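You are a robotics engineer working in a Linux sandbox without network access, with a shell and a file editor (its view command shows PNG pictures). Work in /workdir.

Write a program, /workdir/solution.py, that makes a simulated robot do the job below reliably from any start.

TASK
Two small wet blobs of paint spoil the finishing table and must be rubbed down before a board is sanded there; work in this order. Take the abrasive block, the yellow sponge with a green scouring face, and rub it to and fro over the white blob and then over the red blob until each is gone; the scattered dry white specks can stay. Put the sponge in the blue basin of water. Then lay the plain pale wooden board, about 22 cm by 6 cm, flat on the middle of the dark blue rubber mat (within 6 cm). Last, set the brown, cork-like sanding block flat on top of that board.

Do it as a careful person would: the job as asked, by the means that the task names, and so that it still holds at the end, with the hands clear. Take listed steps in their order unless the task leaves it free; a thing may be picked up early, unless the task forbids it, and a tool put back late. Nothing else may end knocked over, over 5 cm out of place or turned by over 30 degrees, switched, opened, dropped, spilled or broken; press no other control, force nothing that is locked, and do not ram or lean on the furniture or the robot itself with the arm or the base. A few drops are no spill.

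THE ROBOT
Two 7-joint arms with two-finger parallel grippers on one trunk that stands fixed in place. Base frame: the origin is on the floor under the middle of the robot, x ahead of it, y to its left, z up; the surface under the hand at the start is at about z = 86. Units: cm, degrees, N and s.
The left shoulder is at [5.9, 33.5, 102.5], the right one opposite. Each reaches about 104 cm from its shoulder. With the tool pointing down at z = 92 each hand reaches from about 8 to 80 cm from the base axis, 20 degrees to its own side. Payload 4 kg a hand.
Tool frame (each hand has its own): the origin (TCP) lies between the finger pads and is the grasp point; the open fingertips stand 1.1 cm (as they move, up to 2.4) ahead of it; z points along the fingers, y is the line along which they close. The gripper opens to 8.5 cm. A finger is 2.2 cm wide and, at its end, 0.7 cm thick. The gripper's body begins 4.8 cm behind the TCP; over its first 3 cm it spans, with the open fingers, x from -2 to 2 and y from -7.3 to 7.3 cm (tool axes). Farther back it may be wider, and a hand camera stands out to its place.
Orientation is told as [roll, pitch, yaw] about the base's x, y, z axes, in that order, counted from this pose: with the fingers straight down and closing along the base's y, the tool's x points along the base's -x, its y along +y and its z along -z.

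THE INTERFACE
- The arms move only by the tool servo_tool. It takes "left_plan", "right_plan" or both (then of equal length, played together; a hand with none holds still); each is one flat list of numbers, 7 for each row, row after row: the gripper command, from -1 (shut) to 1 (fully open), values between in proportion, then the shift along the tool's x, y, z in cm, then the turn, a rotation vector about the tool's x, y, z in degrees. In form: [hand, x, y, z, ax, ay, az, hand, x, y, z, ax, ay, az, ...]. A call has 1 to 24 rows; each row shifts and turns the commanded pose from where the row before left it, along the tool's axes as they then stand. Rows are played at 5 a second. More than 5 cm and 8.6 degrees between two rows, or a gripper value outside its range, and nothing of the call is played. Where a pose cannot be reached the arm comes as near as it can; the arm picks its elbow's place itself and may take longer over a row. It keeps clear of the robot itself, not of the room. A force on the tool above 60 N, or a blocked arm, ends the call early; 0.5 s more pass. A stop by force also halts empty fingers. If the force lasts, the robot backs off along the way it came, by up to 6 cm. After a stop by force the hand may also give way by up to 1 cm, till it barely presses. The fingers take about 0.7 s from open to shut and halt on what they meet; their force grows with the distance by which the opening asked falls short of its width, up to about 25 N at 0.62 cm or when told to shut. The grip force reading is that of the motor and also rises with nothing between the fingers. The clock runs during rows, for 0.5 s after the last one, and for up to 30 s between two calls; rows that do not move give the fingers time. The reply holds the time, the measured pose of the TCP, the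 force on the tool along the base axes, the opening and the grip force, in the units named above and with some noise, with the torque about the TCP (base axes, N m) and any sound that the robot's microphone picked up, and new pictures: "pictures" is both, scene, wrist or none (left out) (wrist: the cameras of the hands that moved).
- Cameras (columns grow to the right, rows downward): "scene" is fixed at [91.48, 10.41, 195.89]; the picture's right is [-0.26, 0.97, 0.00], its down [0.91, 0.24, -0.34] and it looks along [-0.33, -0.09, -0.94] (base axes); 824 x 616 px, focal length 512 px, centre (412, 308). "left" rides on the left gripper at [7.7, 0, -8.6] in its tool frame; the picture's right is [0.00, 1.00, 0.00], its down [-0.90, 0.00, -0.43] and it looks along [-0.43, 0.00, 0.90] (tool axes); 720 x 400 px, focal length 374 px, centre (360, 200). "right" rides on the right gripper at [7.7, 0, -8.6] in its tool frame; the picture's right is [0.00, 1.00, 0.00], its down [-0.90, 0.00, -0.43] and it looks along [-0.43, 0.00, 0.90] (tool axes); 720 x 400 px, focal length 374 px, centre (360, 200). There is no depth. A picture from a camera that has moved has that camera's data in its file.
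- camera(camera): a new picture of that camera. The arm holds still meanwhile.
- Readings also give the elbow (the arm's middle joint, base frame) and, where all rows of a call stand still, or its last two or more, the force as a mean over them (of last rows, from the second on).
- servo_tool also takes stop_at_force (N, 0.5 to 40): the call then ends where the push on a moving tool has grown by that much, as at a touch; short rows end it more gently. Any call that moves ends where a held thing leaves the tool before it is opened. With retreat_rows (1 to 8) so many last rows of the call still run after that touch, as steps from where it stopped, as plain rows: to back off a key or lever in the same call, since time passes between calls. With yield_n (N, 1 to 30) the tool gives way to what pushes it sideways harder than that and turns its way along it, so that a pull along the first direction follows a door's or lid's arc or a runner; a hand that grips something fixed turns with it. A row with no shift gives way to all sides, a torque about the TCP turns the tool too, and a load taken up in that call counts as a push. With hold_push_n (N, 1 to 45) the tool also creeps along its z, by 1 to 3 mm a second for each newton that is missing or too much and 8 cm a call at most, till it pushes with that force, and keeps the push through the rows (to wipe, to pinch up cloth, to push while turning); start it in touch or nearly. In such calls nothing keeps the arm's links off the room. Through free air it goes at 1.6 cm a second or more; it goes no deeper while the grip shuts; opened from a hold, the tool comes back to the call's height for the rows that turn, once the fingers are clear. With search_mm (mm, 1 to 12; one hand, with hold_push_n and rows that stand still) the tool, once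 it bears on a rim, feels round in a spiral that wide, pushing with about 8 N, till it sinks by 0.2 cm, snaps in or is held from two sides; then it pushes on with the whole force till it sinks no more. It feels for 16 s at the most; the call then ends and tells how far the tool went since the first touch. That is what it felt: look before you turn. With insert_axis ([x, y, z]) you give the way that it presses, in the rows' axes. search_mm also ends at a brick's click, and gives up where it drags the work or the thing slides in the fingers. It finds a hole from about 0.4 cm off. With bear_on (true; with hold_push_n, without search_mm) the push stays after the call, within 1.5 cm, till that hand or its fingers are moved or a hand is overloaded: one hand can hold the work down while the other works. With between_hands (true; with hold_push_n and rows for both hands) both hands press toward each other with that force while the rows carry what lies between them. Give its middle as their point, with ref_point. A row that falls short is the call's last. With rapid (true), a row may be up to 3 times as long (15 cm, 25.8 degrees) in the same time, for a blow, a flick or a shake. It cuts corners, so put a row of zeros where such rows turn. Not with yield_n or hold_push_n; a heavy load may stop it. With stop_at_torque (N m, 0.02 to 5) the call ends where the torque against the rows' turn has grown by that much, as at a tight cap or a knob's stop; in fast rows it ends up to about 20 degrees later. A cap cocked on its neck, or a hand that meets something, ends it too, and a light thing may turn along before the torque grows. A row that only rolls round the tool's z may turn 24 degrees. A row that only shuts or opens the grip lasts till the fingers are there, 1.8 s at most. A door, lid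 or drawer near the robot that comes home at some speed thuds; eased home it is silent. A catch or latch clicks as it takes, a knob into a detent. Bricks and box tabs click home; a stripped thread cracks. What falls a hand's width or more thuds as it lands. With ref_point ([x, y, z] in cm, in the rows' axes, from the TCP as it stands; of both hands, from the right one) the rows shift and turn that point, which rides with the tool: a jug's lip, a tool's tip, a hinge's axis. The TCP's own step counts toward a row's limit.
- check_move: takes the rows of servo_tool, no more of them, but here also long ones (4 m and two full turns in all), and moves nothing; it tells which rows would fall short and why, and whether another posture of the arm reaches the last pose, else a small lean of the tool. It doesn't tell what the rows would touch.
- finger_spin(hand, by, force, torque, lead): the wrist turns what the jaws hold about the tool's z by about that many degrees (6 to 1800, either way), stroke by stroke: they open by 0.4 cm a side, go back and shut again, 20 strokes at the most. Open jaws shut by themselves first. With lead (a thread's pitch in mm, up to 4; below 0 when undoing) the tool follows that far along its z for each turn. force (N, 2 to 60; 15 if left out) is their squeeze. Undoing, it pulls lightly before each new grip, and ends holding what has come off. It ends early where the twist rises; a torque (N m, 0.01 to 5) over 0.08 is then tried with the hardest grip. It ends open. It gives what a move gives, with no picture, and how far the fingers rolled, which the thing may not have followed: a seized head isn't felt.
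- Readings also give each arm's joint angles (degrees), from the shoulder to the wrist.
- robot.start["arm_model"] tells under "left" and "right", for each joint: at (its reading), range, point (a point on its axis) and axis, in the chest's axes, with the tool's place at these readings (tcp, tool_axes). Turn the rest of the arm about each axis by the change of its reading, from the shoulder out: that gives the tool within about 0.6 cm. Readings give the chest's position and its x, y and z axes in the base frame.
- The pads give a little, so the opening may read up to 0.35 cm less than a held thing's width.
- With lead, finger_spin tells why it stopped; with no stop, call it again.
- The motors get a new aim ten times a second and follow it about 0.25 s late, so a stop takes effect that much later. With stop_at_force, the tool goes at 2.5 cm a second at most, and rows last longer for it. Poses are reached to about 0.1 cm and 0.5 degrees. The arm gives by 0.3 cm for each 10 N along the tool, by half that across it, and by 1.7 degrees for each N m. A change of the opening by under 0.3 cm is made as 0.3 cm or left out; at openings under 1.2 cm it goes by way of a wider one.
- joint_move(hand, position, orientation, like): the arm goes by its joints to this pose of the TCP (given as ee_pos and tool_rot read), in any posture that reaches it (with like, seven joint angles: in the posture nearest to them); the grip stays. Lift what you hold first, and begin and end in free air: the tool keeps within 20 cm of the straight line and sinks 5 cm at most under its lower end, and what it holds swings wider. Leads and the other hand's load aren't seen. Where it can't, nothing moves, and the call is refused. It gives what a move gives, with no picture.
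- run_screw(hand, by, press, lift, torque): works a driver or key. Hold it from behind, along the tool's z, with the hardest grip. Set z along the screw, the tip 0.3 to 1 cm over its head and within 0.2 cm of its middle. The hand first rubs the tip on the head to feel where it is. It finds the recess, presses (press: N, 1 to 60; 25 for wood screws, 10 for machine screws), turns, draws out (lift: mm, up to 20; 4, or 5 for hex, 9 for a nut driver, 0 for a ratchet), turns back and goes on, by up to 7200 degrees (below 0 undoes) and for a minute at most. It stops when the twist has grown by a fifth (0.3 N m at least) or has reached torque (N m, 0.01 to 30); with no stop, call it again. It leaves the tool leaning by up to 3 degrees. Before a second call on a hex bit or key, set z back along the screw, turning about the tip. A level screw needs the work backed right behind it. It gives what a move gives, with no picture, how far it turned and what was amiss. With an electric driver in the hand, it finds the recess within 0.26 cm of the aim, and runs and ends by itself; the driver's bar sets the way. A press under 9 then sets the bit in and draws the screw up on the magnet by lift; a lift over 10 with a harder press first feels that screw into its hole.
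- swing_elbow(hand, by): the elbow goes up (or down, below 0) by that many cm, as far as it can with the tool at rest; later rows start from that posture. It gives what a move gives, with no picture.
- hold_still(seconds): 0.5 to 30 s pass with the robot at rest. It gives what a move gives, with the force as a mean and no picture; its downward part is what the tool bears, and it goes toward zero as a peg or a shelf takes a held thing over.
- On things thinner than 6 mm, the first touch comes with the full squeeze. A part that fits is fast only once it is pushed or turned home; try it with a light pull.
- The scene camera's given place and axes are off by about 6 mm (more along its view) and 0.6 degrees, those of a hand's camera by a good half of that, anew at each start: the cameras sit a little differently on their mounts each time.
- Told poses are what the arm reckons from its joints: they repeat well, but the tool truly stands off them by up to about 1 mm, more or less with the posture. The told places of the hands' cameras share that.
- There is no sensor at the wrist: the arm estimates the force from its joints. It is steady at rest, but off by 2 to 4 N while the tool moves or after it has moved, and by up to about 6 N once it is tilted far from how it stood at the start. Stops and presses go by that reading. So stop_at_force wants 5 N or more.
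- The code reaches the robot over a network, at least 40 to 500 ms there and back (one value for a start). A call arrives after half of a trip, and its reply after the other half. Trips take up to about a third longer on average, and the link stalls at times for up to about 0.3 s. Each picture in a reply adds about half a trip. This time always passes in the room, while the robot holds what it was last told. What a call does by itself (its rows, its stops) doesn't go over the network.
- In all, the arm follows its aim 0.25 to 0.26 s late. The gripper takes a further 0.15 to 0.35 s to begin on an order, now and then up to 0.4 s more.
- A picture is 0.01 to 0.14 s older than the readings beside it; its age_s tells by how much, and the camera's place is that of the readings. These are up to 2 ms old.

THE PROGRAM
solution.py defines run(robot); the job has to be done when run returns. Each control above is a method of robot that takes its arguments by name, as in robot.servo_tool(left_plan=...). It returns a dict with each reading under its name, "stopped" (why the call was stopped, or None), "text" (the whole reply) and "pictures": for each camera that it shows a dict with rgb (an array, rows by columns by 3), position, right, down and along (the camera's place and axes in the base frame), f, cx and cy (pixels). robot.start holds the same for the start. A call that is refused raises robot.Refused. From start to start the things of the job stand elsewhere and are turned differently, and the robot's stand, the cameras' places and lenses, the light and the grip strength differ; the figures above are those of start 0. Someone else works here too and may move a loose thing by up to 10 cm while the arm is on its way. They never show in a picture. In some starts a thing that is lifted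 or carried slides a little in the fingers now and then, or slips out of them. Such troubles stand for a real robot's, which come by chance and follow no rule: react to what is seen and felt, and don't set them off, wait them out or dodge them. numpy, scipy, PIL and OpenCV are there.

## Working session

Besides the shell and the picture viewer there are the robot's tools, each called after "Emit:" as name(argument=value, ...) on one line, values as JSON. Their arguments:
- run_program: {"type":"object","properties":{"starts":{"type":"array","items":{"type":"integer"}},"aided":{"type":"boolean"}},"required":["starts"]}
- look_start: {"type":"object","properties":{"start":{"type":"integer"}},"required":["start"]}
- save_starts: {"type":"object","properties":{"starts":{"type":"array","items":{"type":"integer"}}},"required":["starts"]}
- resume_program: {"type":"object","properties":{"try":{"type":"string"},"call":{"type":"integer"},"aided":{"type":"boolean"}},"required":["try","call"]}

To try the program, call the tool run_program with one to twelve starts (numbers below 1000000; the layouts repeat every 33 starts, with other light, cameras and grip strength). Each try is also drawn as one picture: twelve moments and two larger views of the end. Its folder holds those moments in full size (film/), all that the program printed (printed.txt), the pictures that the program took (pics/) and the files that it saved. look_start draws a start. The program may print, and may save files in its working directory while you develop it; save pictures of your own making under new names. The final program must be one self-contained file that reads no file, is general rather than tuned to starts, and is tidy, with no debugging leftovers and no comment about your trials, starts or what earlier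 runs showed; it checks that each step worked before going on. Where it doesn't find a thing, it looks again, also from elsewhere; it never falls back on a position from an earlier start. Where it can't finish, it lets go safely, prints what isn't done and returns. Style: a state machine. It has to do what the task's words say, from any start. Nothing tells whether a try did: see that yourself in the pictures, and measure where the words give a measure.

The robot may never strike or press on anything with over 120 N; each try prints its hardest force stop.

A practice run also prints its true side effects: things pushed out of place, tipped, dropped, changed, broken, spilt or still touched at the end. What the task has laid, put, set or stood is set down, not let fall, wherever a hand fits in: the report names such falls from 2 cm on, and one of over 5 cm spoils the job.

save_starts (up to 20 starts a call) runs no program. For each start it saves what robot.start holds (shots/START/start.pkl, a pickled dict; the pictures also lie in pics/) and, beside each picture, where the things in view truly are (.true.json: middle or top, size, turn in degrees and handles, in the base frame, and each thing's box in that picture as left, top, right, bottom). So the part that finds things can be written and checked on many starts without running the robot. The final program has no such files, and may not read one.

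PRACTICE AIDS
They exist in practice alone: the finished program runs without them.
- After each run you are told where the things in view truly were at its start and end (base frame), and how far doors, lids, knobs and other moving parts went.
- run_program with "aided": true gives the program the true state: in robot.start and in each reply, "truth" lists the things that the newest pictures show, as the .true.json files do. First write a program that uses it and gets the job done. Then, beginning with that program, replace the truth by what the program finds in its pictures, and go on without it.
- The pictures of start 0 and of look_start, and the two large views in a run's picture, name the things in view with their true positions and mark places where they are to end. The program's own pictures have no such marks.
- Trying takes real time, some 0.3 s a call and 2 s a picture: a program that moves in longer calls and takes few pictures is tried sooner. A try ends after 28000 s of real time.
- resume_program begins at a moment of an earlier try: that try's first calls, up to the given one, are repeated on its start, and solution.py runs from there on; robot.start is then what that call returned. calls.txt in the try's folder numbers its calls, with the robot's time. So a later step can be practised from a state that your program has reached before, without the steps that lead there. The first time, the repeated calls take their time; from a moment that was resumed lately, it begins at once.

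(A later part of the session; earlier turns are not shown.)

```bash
        """Rubs over a blob, looks, and rubs again while any of it is left."""
        body, hand, middle, paint = self.body, self.hand, self.blobs[colour], PAINTS[colour]
        self.glance(BLOCK, BOARD, MAT, BASIN)
        now, routes, sequels, extra = body.pose[hand], [], [], []
        for turn, carry, side in lattice(TURNS, CARRIES, [-1, 1]):
            down = grip_pose(SPONGE, middle, TABLE, now[3] + turn, now[4])
            over = raised(down, carry)
            routes.append([now, self.lifted(carry), over, down, *shifted(down, STROKES[[4, 5, 9, 10]]), down, over,
                           side_look(middle, TABLE, *down[3:], side)])
            sequels.append(self.sponge_keys(routes[-1][-1], self.wet_stops()[1:], down[3]))
            extra.append(0.04 * carry)
        others = [(BLOB, [*xy, 0]) for other, xy in self.blobs.items() if other != colour]
        route = routes[self.choose_onward(routes, extra, np.array(sequels), others)]
        over, down, look = route[2], route[3], route[-1]
        body.glide(hand, *route[1:3], pace=2.0)
        offset, passes = np.zeros(2), 2
        for round_number in range(6):
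            shift = np.array([*offset, 0, 0, 0])
            body.glide(hand, over + shift, pace=2.0)
            pressed = self.press_sponge(down + shift)
            body.glide(hand, *shifted(pressed, np.tile(STROKES, (passes, 1))), pace=1.6)
            body.glide(hand, over + shift, pace=1.5)
            body.glide(hand, look, pace=2.0)
            left = paint_left(body.picture(hand), paint, middle)
            if left is None:
                raise Trouble(f"the place of the {colour} blob is hidden")
            left = self.new_paint(colour, left, down)
            print(f"  {len(left)} points of {colour} paint left")
            if round_number and not len(left):
                break
            passes = 1
            offset = np.zeros(2) if not len(left) else np.median(left, axis=0) - middle
            offset *= min(1.0, 3.5 / max(np.hypot(*offset), 1e-6))
        else:
            print(f"  traces of {colour} paint do not rub off")
        del self.blobs[colour]
        self.tick_off(colour)

    def new_paint(self, colour, points, down):
        """Those points that lie where the sponge may have left paint, and not on a thing."""
        swept = Thing("swept", 17.0, 11.0, 0.0, 2.0, ())
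        keep = gap_to(swept, [*self.blobs[colour], down[3]], points) < 0
        for thing, place in self.places.items():
            if thing is not SPONGE:
                keep &= gap_to(thing, place, points) > 2 + thing.height
        return points[keep]

    # ---- states

    def find_blobs(self):
        """Finds the blobs, measures them from close by and sets the scene camera right by them."""
        scene = self.survey()
        rough = {colour: find_blob(scene, paint) for colour, paint in PAINTS.items()}
        offsets, camera = [], None
        if all(xy is not None for xy in rough.values()):
            camera = self.peek(np.mean(list(rough.values()), axis=0), 30)
        for colour, paint in PAINTS.items():
            xy = None
            if rough[colour] is not None:
                xy = None if camera is None else find_blob(camera, paint, rough[colour])
                xy = find_blob(self.peek(rough[colour], 28), paint, rough[colour]) if xy is None else xy
            if xy is None:
                xy = self.search(f"{colour} blob", lambda view, sought=paint: find_blob(view, sought))
            else:
                offsets.append(xy - rough[colour])
            self.blobs[colour] = xy
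        if offsets:
            self.body.scene_offset[:2] += np.mean(offsets, axis=0)
        return self.take_sponge

    def take_sponge(self):
        self.survey(SPONGE, BASIN)
        self.take(SPONGE, self.sponge_plans())
        if "white" in self.blobs:
            return self.rub_white
        return self.rub_red if "red" in self.blobs else self.dunk_sponge

    def rub_white(self):
        self.rub("white")
        return self.rub_red

    def rub_red(self):
        self.rub("red")
        return self.dunk_sponge

    def dunk_sponge(self):
        body, hand = self.body, self.hand
        self.glance(BASIN)
        for _ in range(3):
            now, basin = body.pose[hand], self.places[BASIN]
            routes = [[now, *self.sponge_keys(now, self.wet_stops(), now[3] + turn)] for turn in TURNS]
            route = routes[self.choose_onward(routes, np.abs(TURNS) / 200)]
            body.glide(hand, route[1], pace=2.0)
            body.glide(hand, route[2], pace=2.0)
            seen = self.spot(body.picture(hand), BASIN, basin)
            if seen is None:
                self.glance(BASIN)
            else:
                self.places[BASIN] = seen
            if distance(self.places[BASIN], basin) < 2.0:
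                break
        down = grip_pose(SPONGE, self.places[BASIN], BASIN_FLOOR, *route[2][3:])
        body.glide(hand, raised(down, route[2][2] - down[2]), pace=1.5)
        self.set_down(down[2], 2.5, 7.6)
        body.glide(hand, raised(down, route[2][2] - down[2]), pace=1.2)
        body.release(hand)
        return self.check_sponge

    def check_sponge(self):
        scene = self.survey(BASIN)
        basin = self.places[BASIN]
        if not sponge_in_basin(scene, basin) and not sponge_in_basin(self.peek(basin[:2], 34), basin):
            return self.take_sponge
        self.places.pop(SPONGE, None)
        self.tick_off("sponge")
        return self.take_board

    def take_board(self):
        self.survey(BOARD, MAT, BLOCK)
        middle, base = self.places[MAT], TABLE + MAT.height
        block_cost = np.full(12, 6.0)
        for plan in self.haul_plans(BLOCK, middle, base + BOARD.height, lambda heading: 0.0, 250):
            sector = round(plan.route[-1, 3] / 15) % 12
            block_cost[sector] = min(block_cost[sector], plan.cost)
        self.board_heading_cost = lambda heading: block_cost[round(heading / 15) % 12]
        self.take(BOARD, self.haul_plans(BOARD, middle, base, self.board_heading_cost))
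        return self.lay_board

    def lay_board(self):
        body, hand, base = self.body, self.hand, TABLE + MAT.height
        self.glance(MAT, BLOCK, BASIN)
        for _ in range(3):
            now, middle, routes, extra = body.pose[hand], self.places[MAT], [], []
            inward = body.arms[hand].shoulder[:2] - middle[:2]
            for turn, carry, short in lattice(TURNS, CARRIES, [0, 2.5]):
                xy = middle[:2] + short * inward / np.hypot(*inward)
                end = grip_pose(BOARD, xy, base, now[3] + turn, now[4])
                routes.append([now, self.lifted(carry), raised(end, TABLE + carry - base), end])
                extra.append(0.04 * carry + 0.6 * short + self.board_heading_cost(end[3]))
            route = routes[self.choose_onward(routes, extra, ignore=(MAT,))]
            body.glide(hand, route[1], pace=1.5)
            body.glide(hand, route[2], pace=2.0)
            self.glance(MAT)
            if distance(self.places[MAT], middle) < 2.0:
                break
        self.set_down(route[3][2], 1.5)
        self.places[BOARD] = route[3][[0, 1, 3]]
        body.glide(hand, look_pose(BOARD, self.places[BOARD], base, *route[3][3:]))
        return self.check_board

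    def board_is_on_mat(self):
        return distance(self.places[BOARD], self.places[MAT]) < 5.0

    def check_board(self):
        self.survey(BOARD, MAT)
        if not self.board_is_on_mat():
            raise_ = None
            return self.take_board
        self.tick_off("lay the board")
        return self.take_block

    def take_block(self):
        self.survey(BLOCK, BOARD, MAT)
        if not self.board_is_on_mat():
            return self.take_board
        board = self.places[BOARD]
        top = self.base_under(BLOCK, board)
        self.take(BLOCK, self.haul_plans(BLOCK, board, top, lambda heading: self.crossing_cost(heading)))
        return self.set_block

    def crossing_cost(self, heading):
        return 12 * abs(np.sin(np.radians(heading - self.places[BOARD][2]))) ** 1.5

    def set_block(self):
        body, hand = self.body, self.hand
        self.glance(BOARD, MAT)
        for _ in range(3):
            if not self.board_is_on_mat():
                self.put_back()
                return self.take_board
            now, board, routes, extra = body.pose[hand], self.places[BOARD], [], []
            top, aligned = self.base_under(BLOCK, board), now[3] + wrap(board[2] - now[3], 15)
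            inward = np.sign(axes(board[2])[0] @ (body.arms[hand].shoulder[:2] - board[:2]))
            for turn, carry, side, short in lattice(TURNS, CARRIES, [-1, 1], [0, 2.5]):
                end = grip_pose(BLOCK, spread(board, np.array([[short * inward, 0]]))[0], top, aligned + turn, now[4])
                look = side_look(board, top, *end[3:], side)
                look = raised(look, max(0.0, self.lifted(carry)[2] - look[2]))
                routes.append([now, self.lifted(carry), look, raised(end, 2.5), end])
                extra.append(0.04 * carry + 0.6 * short + self.crossing_cost(end[3]))
            route = routes[self.choose_onward(routes, extra, ignore=(MAT, BOARD))]
            body.glide(hand, route[1], pace=1.5)
            body.glide(hand, route[2], pace=2.0)
            seen = self.spot(body.picture(hand), BOARD, board)
            if seen is None:
                self.glance(BOARD)
            else:
                self.places[BOARD] = seen
            if distance(self.places[BOARD], board) < 2.5:
                break
        seen = self.places[BOARD]
        end = route[4] + [*seen[:2] - board[:2], 0, wrap(seen[2] - board[2], 180), 0]
        body.glide(hand, raised(end, 2.5), pace=1.5)
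        self.set_down(end[2], 1.5)
        self.places[BLOCK] = end[[0, 1, 3]]
        body.glide(hand, look_pose(BLOCK, self.places[BLOCK], top, *end[3:]))
        return self.check_block

    def check_block(self):
        self.survey(BLOCK, BOARD, MAT)
        if gap_to(BOARD, self.places[BOARD], self.places[BLOCK][:2]) > -1.5:
            return self.take_block
        self.tick_off("sanding block")
        return None


def run(robot):
    Job(robot).run()
E
cat > dev/build.sh <<'E'
#!/bin/bash
cd /workdir; cat src/p1_vision.py src/p2_plan.py src/p3_body.py src/p4_job.py > solution.py
if [ "$1" != "" ]; then cp solution.py dev/clean.py; cat dev/$1.py >> solution.py; fi
python3 -m py_compile solution.py
E
chmod +x dev/build.sh; sed -i '/DBG/d' src/p1_vision.py; dev/build.sh
cat > dev/plan1.py <<'E'
import sys,pickle,json,time
exec(open('solution.py').read())
np.set_printoptions(precision=0,suppress=True,linewidth=200)
NM={'grout sponge':SPONGE,'water basin':BASIN,'maple offcut':BOARD,'sanding mat':MAT,'sanding block':BLOCK}
def truth(t):
    if 'corners' in t:
        c=np.array(t['corners']); e=[c[1]-c[0],c[2]-c[1]]; e.sort(key=lambda v:-np.hypot(*v[:2]))
        return np.array([*t['centre'][:2],np.degrees(np.arctan2(e[0][1],e[0][0]))])
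    return np.array([*t['centre'][:2],t['yaw']])
class R: pass
def setup(i):
    r=R(); r.start=pickle.load(open(f'shots/{i}/start.pkl','rb'))
    T={t['name']:t for t in json.load(open(f'shots/{i}/pics/000_scene.true.json'))['things']}
    j=Job(r); cam=Camera(r.start['pictures']['scene'])
    j.places={th:truth(T[n]) for n,th in NM.items()}
    j.blobs={c:find_blob(cam,p) for c,p in PAINTS.items()}
    for h in HANDS:
        for part in j.body.parts(h,True): cam.hide(part)
    j.room=Room(cam,list(j.places.items()))
    j.room.clutter[~j.room.view.seen]*=0.3
    for h in HANDS:
        arm=j.body.arms[h]; pose=np.array([arm.shoulder[0] + 26, arm.shoulder[1] * 1.35, TABLE + 36, 0, 0])
        P=arm.postures(pose[None])[0]; j.body.reading[h+'_joint angles']=np.degrees(P[np.abs(P[:, [2, 4, 6]]).sum(1).argmin()])
    return j
def sh(pl):
    if not pl: return 'NONE',None
    p=min(pl,key=lambda p:p.cost); r=p.route
    return '%s c%.1f t%d h%d>%d z%d q%s'%(p.hand[0],p.cost,r[0,4],wrap(r[0,3]),wrap(r[0,3])+r[-1,3]-r[0,3],r[4,2]-86,np.degrees(p.joints).round().astype(int)[[0,2,4,5,6]].tolist()),p
if __name__=='__main__':
  for i in map(int,sys.argv[1:]):
    j=setup(i); t=time.time()
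    a,_=sh(j.sponge_plans()); j.places.pop(SPONGE)
    mid=j.places[MAT]; bc=np.full(12,6.)
    for p in j.haul_plans(BLOCK,mid,88.3,lambda h:0.,250):
        k=round(p.route[-1,3]/15)%12; bc[k]=min(bc[k],p.cost)
    b,p=sh(j.haul_plans(BOARD,mid,86.4,lambda h:bc[round(h/15)%12]))
    c='-'
    if p:
        j.places[BOARD]=np.array([*mid[:2],p.route[-1,3]])
        c,_=sh(j.haul_plans(BLOCK,mid,88.3,j.crossing_cost))
    print(i,a,'|',b,'|',c,'%.0fs'%(time.time()-t),flush=True)
E
(python3 dev/plan1.py $(seq 0 16) > /tmp/a.txt 2>&1 & python3 dev/plan1.py $(seq 17 32) > /tmp/b.txt 2>&1; wait); cat /tmp/a.txt /tmp/b.txt
```

```text
0 l c1.2 t0 h-3>26 z7 q[42, 0, 0, 91, -38] | r c4.0 t30 h60>15 z6 q[-29, -30, -17, 70, 66] | r c2.9 t30 h0>15 z7 q[39, -30, 27, 71, -76] 2s
1 l c1.9 t0 h-1>-1 z7 q[35, 0, 0, 87, -34] | r c3.8 t30 h0>15 z6 q[23, 0, 14, 53, -29] | r c2.9 t30 h142>22 z7 q[-33, -60, -13, 95, 115] 2s
2 l c1.3 t0 h-5>-5 z7 q[24, 0, 0, 87, -19] | r c3.5 t40 h88>28 z6 q[-28, -30, -22, 91, 92] | r c2.3 t40 h146>26 z13 q[-8, -60, -7, 96, 98] 2s
3 l c2.6 t0 h-87>62 z7 q[14, -30, -4, 88, 44] | r c7.2 t30 h93>18 z6 q[-32, -30, -15, 94, 97] | NONE 2s
4 l c1.3 t0 h-76>-166 z7 q[36, 0, 0, 88, 41] | r c4.8 t40 h0>0 z6 q[59, 30, 33, 42, -46] | r c3.3 t40 h127>7 z7 q[-30, -60, -19, 86, 101] 2s
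5 l c2.3 t0 h47>-42 z7 q[42, 0, 0, 87, -90] | r c5.3 t40 h76>31 z6 q[-24, -30, -19, 87, 79] | r c4.2 t40 h110>35 z7 q[-28, -30, -38, 88, 114] 2s
6 l c1.4 t0 h-115>-55 z7 q[38, 0, 0, 87, 77] | r c2.9 t30 h79>19 z6 q[-27, -30, -12, 91, 82] | r c2.2 t30 h104>14 z13 q[-20, -30, -24, 84, 98] 2s
7 l c1.4 t0 h-42>-12 z7 q[37, 0, 0, 88, 5] | r c4.9 t40 h63>33 z6 q[-29, 0, -40, 88, 95] | r c3.9 t40 h68>38 z13 q[36, 30, -32, 60, 75] 1s
8 l c1.4 t0 h-75>-75 z7 q[34, 0, 0, 87, 41] | r c4.0 t30 h86>41 z6 q[-32, -30, -12, 97, 92] | r c3.1 t30 h97>37 z13 q[-24, -30, -36, 84, 97] 2s
9 l c1.8 t0 h-47>42 z7 q[54, 0, 0, 90, -6] | r c8.1 t40 h-71>-11 z12 q[22, 0, 40, 84, -99] | NONE 2s
10 l c1.3 t0 h0>-59 z7 q[15, 0, 0, 90, -16] | r c3.5 t30 h85>40 z6 q[-15, 0, -29, 92, 101] | r c2.9 t40 h137>47 z13 q[0, -30, -27, 92, 110] 2s
11 l c1.5 t0 h-62>-152 z7 q[50, 0, 0, 90, 12] | r c3.9 t30 h0>15 z6 q[13, 0, 8, 51, -17] | r c2.5 t30 h121>16 z13 q[-29, -30, -22, 95, 120] 2s
12 l c1.2 t0 h-78>-78 z7 q[37, 0, 0, 88, 41] | r c7.2 t30 h0>-30 z6 q[23, 0, 14, 53, -29] | NONE 1s
13 l c1.9 t12 h-61>-61 z7 q[48, 0, -3, 77, 14] | r c7.2 t30 h0>15 z6 q[11, 0, 7, 50, -14] | NONE 1s
14 l c1.6 t0 h-39>-39 z7 q[42, 0, 0, 90, -2] | r c8.3 t55 h78>18 z6 q[-47, -60, -8, 91, 84] | NONE 1s
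15 l c1.7 t0 h-51>-51 z7 q[40, 0, 0, 87, 11] | r c10.5 t48 h0>15 z6 q[30, 0, 43, 33, -59] | r c7.8 t40 h32>2 z7 q[73, 0, -146, -49, 123] 1s
16 l c2.2 t0 h-29>-59 z7 q[40, 0, 0, 87, -10] | l c6.4 t48 h0>0 z6 q[62, -30, 67, 85, -91] | r c3.9 t40 h153>3 z7 q[-28, -60, -8, 105, 119] 1s
17 l c1.5 t0 h-16>-46 z7 q[43, 0, 0, 94, -26] | r c5.0 t48 h73>28 z6 q[-58, -60, -10, 82, 83] | r c3.1 t48 h14>29 z13 q[58, -30, 63, 69, -90] 1s
18 l c1.5 t0 h55>115 z7 q[27, 0, 0, 88, -83] | r c3.1 t30 h0>15 z6 q[63, 30, 21, 55, -41] | r c1.8 t30 h119>14 z13 q[-3, -30, -23, 84, 96] 3s
19 l c1.4 t0 h-83>-173 z7 q[41, 0, 0, 89, 42] | r c4.0 t30 h-64>-4 z6 q[13, 0, 30, 78, -82] | r c3.1 t30 h127>-8 z7 q[0, 0, -24, 98, 128] 2s
20 l c1.3 t0 h-62>-62 z7 q[40, 0, 0, 88, 22] | r c5.2 t40 h0>30 z6 q[30, 0, 28, 43, -45] | r c2.9 t40 h98>23 z13 q[-12, 0, -37, 90, 116] 2s
21 l c2.1 t12 h6>6 z7 q[58, 0, 11, 94, -63] | r c3.5 t30 h0>15 z6 q[11, 0, 7, 50, -14] | r c2.6 t30 h124>19 z13 q[4, 0, -26, 96, 121] 2s
22 l c1.9 t0 h-49>40 z7 q[47, 0, 0, 87, 2] | r c5.2 t30 h0>-45 z6 q[23, 0, 14, 53, -29] | l c3.8 t55 h-135>-45 z13 q[-7, -60, -21, 78, 94] 2s
23 l c1.2 t0 h9>-20 z7 q[40, 0, 0, 87, -50] | r c3.5 t30 h0>15 z6 q[63, 30, 21, 55, -41] | r c2.6 t30 h111>21 z13 q[-2, -30, -30, 77, 89] 2s
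24 l c2.2 t12 h-9>-39 z7 q[57, 0, 9, 78, -49] | r c4.4 t48 h84>24 z6 q[-17, -30, -26, 84, 82] | r c2.8 t48 h99>24 z13 q[-16, 0, -42, 93, 122] 1s
25 l c1.9 t0 h-57>62 z7 q[45, 0, 0, 87, 13] | r c7.7 t40 h-81>-6 z6 q[51, 60, 0, 99, -84] | r c7.3 t40 h15>0 z13 q[49, -30, 35, 61, -78] 1s
26 l c1.3 t0 h-5>-65 z7 q[39, 0, 0, 89, -34] | r c3.8 t30 h0>15 z6 q[20, 0, 12, 52, -25] | r c2.8 t40 h98>8 z13 q[-3, 0, -39, 84, 109] 2s
27 l c1.6 t0 h-47>-47 z7 q[50, 0, 0, 100, -2] | r c3.8 t30 h82>22 z6 q[-33, -30, -13, 92, 89] | r c2.7 t30 h111>21 z7 q[-9, -30, -28, 81, 95] 2s
28 r c2.9 t24 h3>33 z7 q[10, 0, 3, 73, -7] | l c3.6 t15 h0>90 z6 q[15, 0, 4, 85, -15] | r c2.9 t48 h11>86 z13 q[24, 0, 15, 40, -21] 2s
29 l c1.3 t0 h-91>-61 z7 q[51, 0, 0, 90, 40] | r c4.5 t30 h0>30 z6 q[13, 0, 8, 51, -17] | r c3.3 t30 h176>26 z13 q[0, -60, 5, 110, 119] 2s
30 l c2.3 t0 h-100>-40 z7 q[55, 0, 0, 87, 46] | r c4.2 t30 h0>0 z6 q[23, 0, 14, 53, -29] | r c3.2 t30 h157>7 z13 q[-11, -60, 2, 104, 110] 2s
31 l c1.4 t0 h39>39 z7 q[34, 0, 0, 88, -73] | r c3.4 t40 h69>39 z6 q[-33, 0, -39, 92, 104] | r c2.0 t40 h113>38 z13 q[-24, -30, -30, 89, 111] 2s
32 l c1.6 t0 h7>-22 z7 q[51, 0, 0, 88, -58] | r c5.5 t30 h-78>12 z6 q[40, 30, 14, 95, -92] | r c3.9 t30 h-166>-346 z13 q[11, -30, -2, 113, 152] 2s
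```

```bash
cd /workdir && wc -l src/*.py && cat dev/build.sh && cat src/p1_vision.py
```

```text
  356 src/p1_vision.py
  250 src/p2_plan.py
  177 src/p3_body.py
  549 src/p4_job.py
 1332 total
#!/bin/bash
cd /workdir; cat src/p1_vision.py src/p2_plan.py src/p3_body.py src/p4_job.py > solution.py
if [ "$1" != "" ]; then cp solution.py dev/clean.py; cat dev/$1.py >> solution.py; fi
python3 -m py_compile solution.py
"""Rub two paint blobs away with a sponge, put the sponge in the basin, lay a board on the
mat and set a sanding block on the board.  Units: cm, degrees, N, in the base frame.

A *place* is (x, y, yaw) of a thing that lies flat.  A tool *pose* is (x, y, z, heading, tilt):
the hand camera's side faces `heading`, and the fingers lean that way by `tilt`.
"""
from collections import namedtuple

import cv2
import numpy as np
from scipy.spatial.transform import Rotation

TABLE = 86.0
HANDS = ("left", "right")
WORK_AREA = (12.0, 122.0, -70.0, 70.0)


class Trouble(Exception):
    """A step did not work; the state machine decides what follows."""


def wrap(angle, period=360.0):
    return (angle + period / 2) % period - period / 2


def axes(yaw):
    """Unit vectors along and across a direction on the table."""
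    c, s = np.cos(np.radians(yaw)), np.sin(np.radians(yaw))
    return np.stack([c, s], -1), np.stack([-s, c], -1)


def spread(place, local):
    """Points given along and across one or many places, as table points."""
    place = np.asarray(place, float)[..., None, :]
    along, across = axes(place[..., 2])
    return place[..., :2] + local[:, :1] * along + local[:, 1:2] * across


def lattice(*values):
    return np.stack(np.meshgrid(*values, indexing="ij"), -1).reshape(-1, len(values))


def at_height(xy, z):
    xy = np.asarray(xy, float)
    return np.concatenate([xy, np.broadcast_to(z, xy.shape[:-1])[..., None]], -1)


def distance(a, b):
    return float(np.hypot(a[0] - b[0], a[1] - b[1]))


def square(middle, half):
    return middle[0] - half, middle[0] + half, middle[1] - half, middle[1] + half


def ramp(value, zero, one):
    return np.clip((value - zero) / (one - zero), 0, 1)


# ---------------------------------------------------------------- seeing

class Camera:
    """One picture, and the part of it that the robot and its load leave free."""

    def __init__(self, picture):
        self.rgb = np.asarray(picture["rgb"], np.float32)
        self.position = np.asarray(picture["position"], float)
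        self.frame = np.array([picture["right"], picture["down"], picture["along"]], float)
        self.focal = picture["f"]
        self.centre = np.array([picture["cx"], picture["cy"]], float) - 0.5
        self.free = np.ones(self.rgb.shape[:2], np.uint8)

    def project(self, points):
        local = (points - self.position) @ self.frame.T
        return self.centre + self.focal * local[..., :2] / np.maximum(local[..., 2:], 0.5)

    def hide(self, points):
        hull = cv2.convexHull(np.round(self.project(points)).astype(np.int32))
        cv2.fillConvexPoly(self.free, hull, 0)

    def top_view(self, area, z, cell):
        return TopView(self, area, z, cell)


class TopView:
    """A picture redrawn from straight above on the level z, in logarithmic colour."""

    def __init__(self, camera, area, z, cell):
        self.origin, self.cell = np.array([area[0], area[2]]), cell
        self.eye = camera.position - [0, 0, z]
        xs, ys = np.arange(area[0], area[1], cell), np.arange(area[2], area[3], cell)
        self.xy = lattice(xs, ys).reshape(len(xs), len(ys), 2)
        pixels = camera.project(at_height(self.xy, z)).astype(np.float32)
        self.seen = cv2.remap(camera.free, pixels, None, cv2.INTER_NEAREST) > 0
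        rgb = cv2.remap(camera.rgb, pixels, None, cv2.INTER_LINEAR, borderMode=cv2.BORDER_REPLICATE)
        red, green, blue = cv2.split(np.log(rgb + 4))
        self.light, self.red, self.blue = green, red - green, blue - green

    def smooth(self, image, sigma):
        return cv2.GaussianBlur(image.astype(np.float32), (0, 0), sigma / self.cell)

    def sample(self, image, xy):
        """The image's values at table points; zero outside the view."""
        index = ((xy - self.origin) / self.cell)[..., ::-1].astype(np.float32)
        flat = index.reshape(-1, 2)
        padded = np.concatenate([flat, np.zeros((-len(flat) % 1024, 2), np.float32)])
        values = cv2.remap(image.astype(np.float32), padded.reshape(-1, 1024, 2), None, cv2.INTER_LINEAR)
        return values.ravel()[:len(flat)].reshape(index.shape[:-1])

    def disc(self, radius):
        size = 2 * max(1, round(radius / self.cell)) + 1
        return cv2.getStructuringElement(cv2.MORPH_ELLIPSE, (size, size))

    def background(self, image, size):
        """The local median of an image, over what is in view."""
        typical = np.median(image[self.seen]) if self.seen.any() else 0.0
        coded = np.clip(np.where(self.seen, image - typical, 0) * 120 + 128.5, 0, 255).astype(np.uint8)
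        return (cv2.medianBlur(coded, 2 * round(size / self.cell / 2) + 1) - 128.0) / 120 + typical

    def brown(self):
        """Where the colour is that of the table top, lit or shaded."""
        red, blue = self.smooth(self.red, 0.2), self.smooth(self.blue, 0.2)
        return (red > 0.09) & (red < 0.38) & (blue > -0.48) & (blue < -0.12) & (red + blue > -0.2)


# Each look gives two images: how much a point is like the thing, and a measure that drops
# by about one across the thing's outline.

def green_look(view):
    like = ramp(view.red, 0.0, -0.3) * ramp(view.blue, -0.1, -0.25)
    return like, like


def yellow_look(view):
    like = ramp(view.blue, -0.5, -0.75) * ramp(view.red, 0.36, 0.28) * ramp(view.red, -0.1, 0.0)
    return like, like


def basin_look(view):
    like = ramp(view.blue - view.red, 0.15, 0.4) * ramp(view.blue, 0.05, 0.2)
    return view.smooth(ramp(view.blue - view.red, 0.05, 0.25), 1.0), like


def mat_look(view):
    tint = view.blue - view.red
    like = ramp(tint, -0.25, -0.08) * ramp(tint, 0.45, 0.3) * ramp(view.red, -0.25, -0.15)
    like *= ramp(view.light, 5.1, 4.9) * ramp(view.light, 3.5, 3.9)
    return like, like


def grain(view):
    fine = np.abs(view.light - view.smooth(view.light, 0.35))
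    return cv2.medianBlur(view.smooth(fine, 0.2), 5)


def board_look(view):
    red, blue = view.smooth(view.red, 0.15), view.smooth(view.blue, 0.15)
    pale = ramp(red, 0.04, 0.09) * ramp(red, 0.36, 0.29) * ramp(red + blue, -0.24, -0.17)
    pale *= ramp(blue, -0.08, -0.14)
    return pale * ramp(view.light, 4.5, 4.85), (view.light + view.blue * 0.5 * pale) / 0.14 - 3 * (1 - pale)


def cork_look(view):
    red, blue = view.smooth(view.red, 0.25), view.smooth(view.blue, 0.25)
    tan = ramp(red - blue, 0.5, 0.64) * ramp(red, 0.52, 0.42) * ramp(red, 0.12, 0.2)
    return tan * ramp(grain(view), 0.018, 0.04), np.clip(view.red - view.blue, 0.3, 0.9) / 0.2


Thing = namedtuple("Thing", "name length width height corner looks")
SPONGE = Thing("sponge", 8.9, 6.0, 3.2, 0.8, (green_look, yellow_look))
BASIN = Thing("basin", 22.2, 22.2, 8.1, 11.1, (basin_look,))
BOARD = Thing("board", 22.0, 6.4, 1.9, 0.0, (board_look,))
MAT = Thing("mat", 42.0, 24.0, 0.4, 0.0, (mat_look,))
BLOCK = Thing("sanding block", 11.0, 6.2, 3.0, 0.0, (cork_look,))
SIDES_LIKE_TOP = (cork_look, yellow_look)


def gap_to(thing, place, xy):
    """Signed distance of table points from the thing's outline."""
    along, across = axes(place[2])
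    offset = xy - np.asarray(place[:2])
    u = np.abs(offset @ along) - thing.length / 2 + thing.corner
    v = np.abs(offset @ across) - thing.width / 2 + thing.corner
    return np.hypot(np.maximum(u, 0), np.maximum(v, 0)) + np.minimum(np.maximum(u, v), 0) - thing.corner


def is_round(thing):
    return 2 * thing.corner >= thing.width


def box_corners(thing, place, base, margin=0.0):
    signs = lattice([-1, 1], [-1, 1])
    xy = spread(place, signs * [thing.length / 2 + margin, thing.width / 2 + margin])
    return np.concatenate([at_height(xy, base - margin), at_height(xy, base + thing.height + margin)])


def outline(thing, count):
    """Points of the outline and their outward normals, `count` on each of four sides."""
    if is_round(thing):
        normals = axes((np.arange(4 * count) + 0.5) * 90 / count - 45)[0]
        return normals * thing.corner, normals
    half = np.array([thing.length, thing.width]) / 2
    normals = np.repeat([[1.0, 0], [0, 1], [-1, 0], [0, -1]], count, axis=0)
    slide = np.tile(np.linspace(-1, 1, count), 4)[:, None] * np.abs(normals[:, ::-1])
    return normals * half + slide * (half - thing.corner - 0.5), normals


class OutlineFit:
    """Fits a thing's known top face to a top view."""

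    def __init__(self, view, thing, look):
        self.view, self.thing = view, thing
        self.like, self.measure = look(view)
        self.depth = thing.height if look in SIDES_LIKE_TOP else 0.0
        self.inner = lattice(np.linspace(-0.36, 0.36, 6) * thing.length,
                             np.linspace(-0.3, 0.3, 3) * thing.width)

    def mean_seen(self, values, seen):
        return (values * seen).sum(-1) / np.maximum(seen.sum(-1), 1)

    def fill(self, places):
        points = spread(places, self.inner)
        seen = self.view.sample(self.view.seen, points) > 0.99
        return self.mean_seen(self.view.sample(self.like, points), seen) * (seen.mean(-1) > 0.3)

    def contrast(self, places, reach, count):
        """Contrast across each of the four sides, and the share of each that is in view."""
        view = self.view
        points, normals = outline(self.thing, count)
        edge = spread(places, points)
        outward = spread(places, points + reach * normals) - edge
        to_foot = (view.eye[:2] - edge) * self.depth / (view.eye[2] + self.depth)
        edge += to_foot * ((to_foot * outward).sum(-1, keepdims=True) > 0)
        inside, outside = edge - outward, edge + outward
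        measure = view.smooth(self.measure, reach / 2)
        drop = np.tanh(1.5 * (view.sample(measure, inside) - view.sample(measure, outside)))
        seen = np.minimum(view.sample(view.seen, inside), view.sample(view.seen, outside)) > 0.99
        drop, seen = drop.reshape(-1, 4, count), seen.reshape(-1, 4, count)
        return self.mean_seen(drop, seen), seen.mean(-1)

    def quality(self, places, reach, count=7):
        drop, seen = self.contrast(places, reach, count)
        counted = seen > 0.25
        fixed = counted.sum(-1) >= (2 if is_round(self.thing) else 3)
        weakest = np.where(counted, drop, 1).min(-1)
        score = (0.65 * self.mean_seen(drop, counted) + 0.35 * weakest) * (0.7 + 0.3 * seen.mean(-1))
        return score * fixed * ramp(self.fill(places), 0.25, 0.7)

    def sharpen(self, place, step):
        """Climbs to the place at which the outline is sharpest."""
        lever = np.degrees(2 / self.thing.length)
        moves = lattice(*[np.arange(-2, 3) / 2] * 3) * [1, 1, lever]
        while step > self.view.cell / 4:
            places = place + moves * step
            drop, seen = self.contrast(places, max(step, 1.5 * self.view.cell), 16)
            place = places[np.argmax((drop * np.minimum(seen, 0.5)).sum(-1))]
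            step *= 0.6
        return place

    def best(self):
        """The best place and its quality."""
        view, thing = self.view, self.thing
        step = min(thing.width / 7, 2.0)
        stride = max(1, round(step / view.cell))
        core = view.smooth(self.like * view.seen + 0.5 * ~view.seen, thing.width / 5)
        centres = view.xy[::stride, ::stride][core[::stride, ::stride] > 0.4]
        if not len(centres):
            return None, 0.0
        turns = 1 if is_round(thing) else int(1.1 * thing.length / step) + 4
        found = []
        for yaw in np.arange(turns) * 180 / turns:
            places = at_height(centres, yaw)
            score = self.quality(places, step)
            found.append((score.max(), places[score.argmax()]))
        found.sort(key=lambda entry: -entry[0])
        places = np.array([self.sharpen(place, step) for _, place in found[:3]])
        score = self.quality(places, max(0.5, step / 2), 12)
        return places[score.argmax()], float(score.max())


def find_thing(camera, thing, near=None, within=14.0, base=TABLE):
    """The thing's place in a picture, anywhere or about a given place; None if it is not seen."""
    area, cell = WORK_AREA, 0.25
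    if near is not None:
        area, cell = square(near, within + thing.length / 2 + 2), 0.15
    view = camera.top_view(area, base + thing.height, cell if thing.width < 10 else 0.4)
    for look in thing.looks:
        place, quality = OutlineFit(view, thing, look).best()
        if quality > 0.42 and (near is None or distance(place, near) < within):
            return place
    return None


def white_paint(view, size):
    """Where the table is whiter than it is within `size` round about."""
    tint = view.red - view.blue
    paler = view.background(tint, size) - tint
    brighter = view.light - view.background(view.light, size)
    return view.seen & (paler > 0.15) & (brighter > 0.0) & (paler + brighter > 0.27) & (tint > -0.15)


def red_paint(view, size):
    """Where the table is redder than it is within `size` round about."""
    redder = view.red - view.background(view.red, size)
    bluer = view.blue - view.background(view.blue, size)
    return view.seen & (redder > 0.17) & (redder + 2 * bluer > 0.15)


PAINTS = {"white": white_paint, "red": red_paint}


def find_blob(camera, paint, near=None, within=5.0):
    """The middle of a wet blob: a plump patch of paint, alone on bare table."""
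    area, cell = (WORK_AREA, 0.2) if near is None else (square(near, within + 10), 0.1)
    view = camera.top_view(area, TABLE, cell)
    mask = cv2.morphologyEx(paint(view, 14).astype(np.uint8), cv2.MORPH_CLOSE, view.disc(0.2))
    labels = cv2.connectedComponents(cv2.morphologyEx(mask, cv2.MORPH_OPEN, view.disc(0.2)))[1]
    bare = view.brown() & (mask == 0)
    best, best_score = None, 0.4
    for contour in cv2.findContours(mask, cv2.RETR_EXTERNAL, cv2.CHAIN_APPROX_SIMPLE)[0]:
        hull = cv2.convexHull(contour)
        narrow, wide = sorted(np.array(cv2.minAreaRect(hull)[1]) * cell + cell)
        if narrow < 2.0 or wide > 8.0:
            continue
        patch = cv2.fillConvexPoly(np.zeros_like(mask), hull, 1)
        middle = view.xy[patch > 0].mean(0)
        rim, ring, round_about = (cv2.dilate(patch, view.disc(r)) > 0 for r in (0.6, 2.2, 5.0))
        if near is not None and distance(middle, near) > within or not view.seen[rim].all():
            continue
        specks = np.count_nonzero(np.unique(labels[round_about & ~rim]))
        score = (bare[ring & ~rim & view.seen].mean() ** 4 * ramp(narrow, 1.9, 3.2)
                 * ramp(narrow / wide, 0.3, 0.55) / (1 + 0.3 * specks))
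        if paint is white_paint:
            tint = np.median((view.red - view.blue)[patch > 0])
            score *= ramp(mask[patch > 0].mean(), 0.6, 0.88) * ramp(tint, 0.38, 0.26)
        if score > best_score:
            best, best_score = middle, score
    return best


def paint_left(camera, paint, middle):
    """Table points about `middle` that carry the paint; None if the spot is hidden."""
    view = camera.top_view(square(middle, 13), TABLE, 0.07)
    radius = np.linalg.norm(view.xy - middle, axis=-1)
    if view.seen[radius < 3].mean() < 0.9:
        return None
    mask = paint(view, 9)
    solid = cv2.blur(mask.astype(np.float32), (3, 3)) > 0.4
    return view.xy[mask & solid & (radius < 11)]


def sponge_in_basin(camera, basin):
    view = camera.top_view(square(basin, 11), TABLE + 4, 0.25)
    inside = view.seen & (gap_to(BASIN, basin, view.xy) < -2.5)
    sponge = (view.smooth(view.blue, 0.3) < -0.1) & (view.smooth(view.red, 0.3) < 0.2)
    return (inside & sponge).sum() * view.cell ** 2 > 15
```

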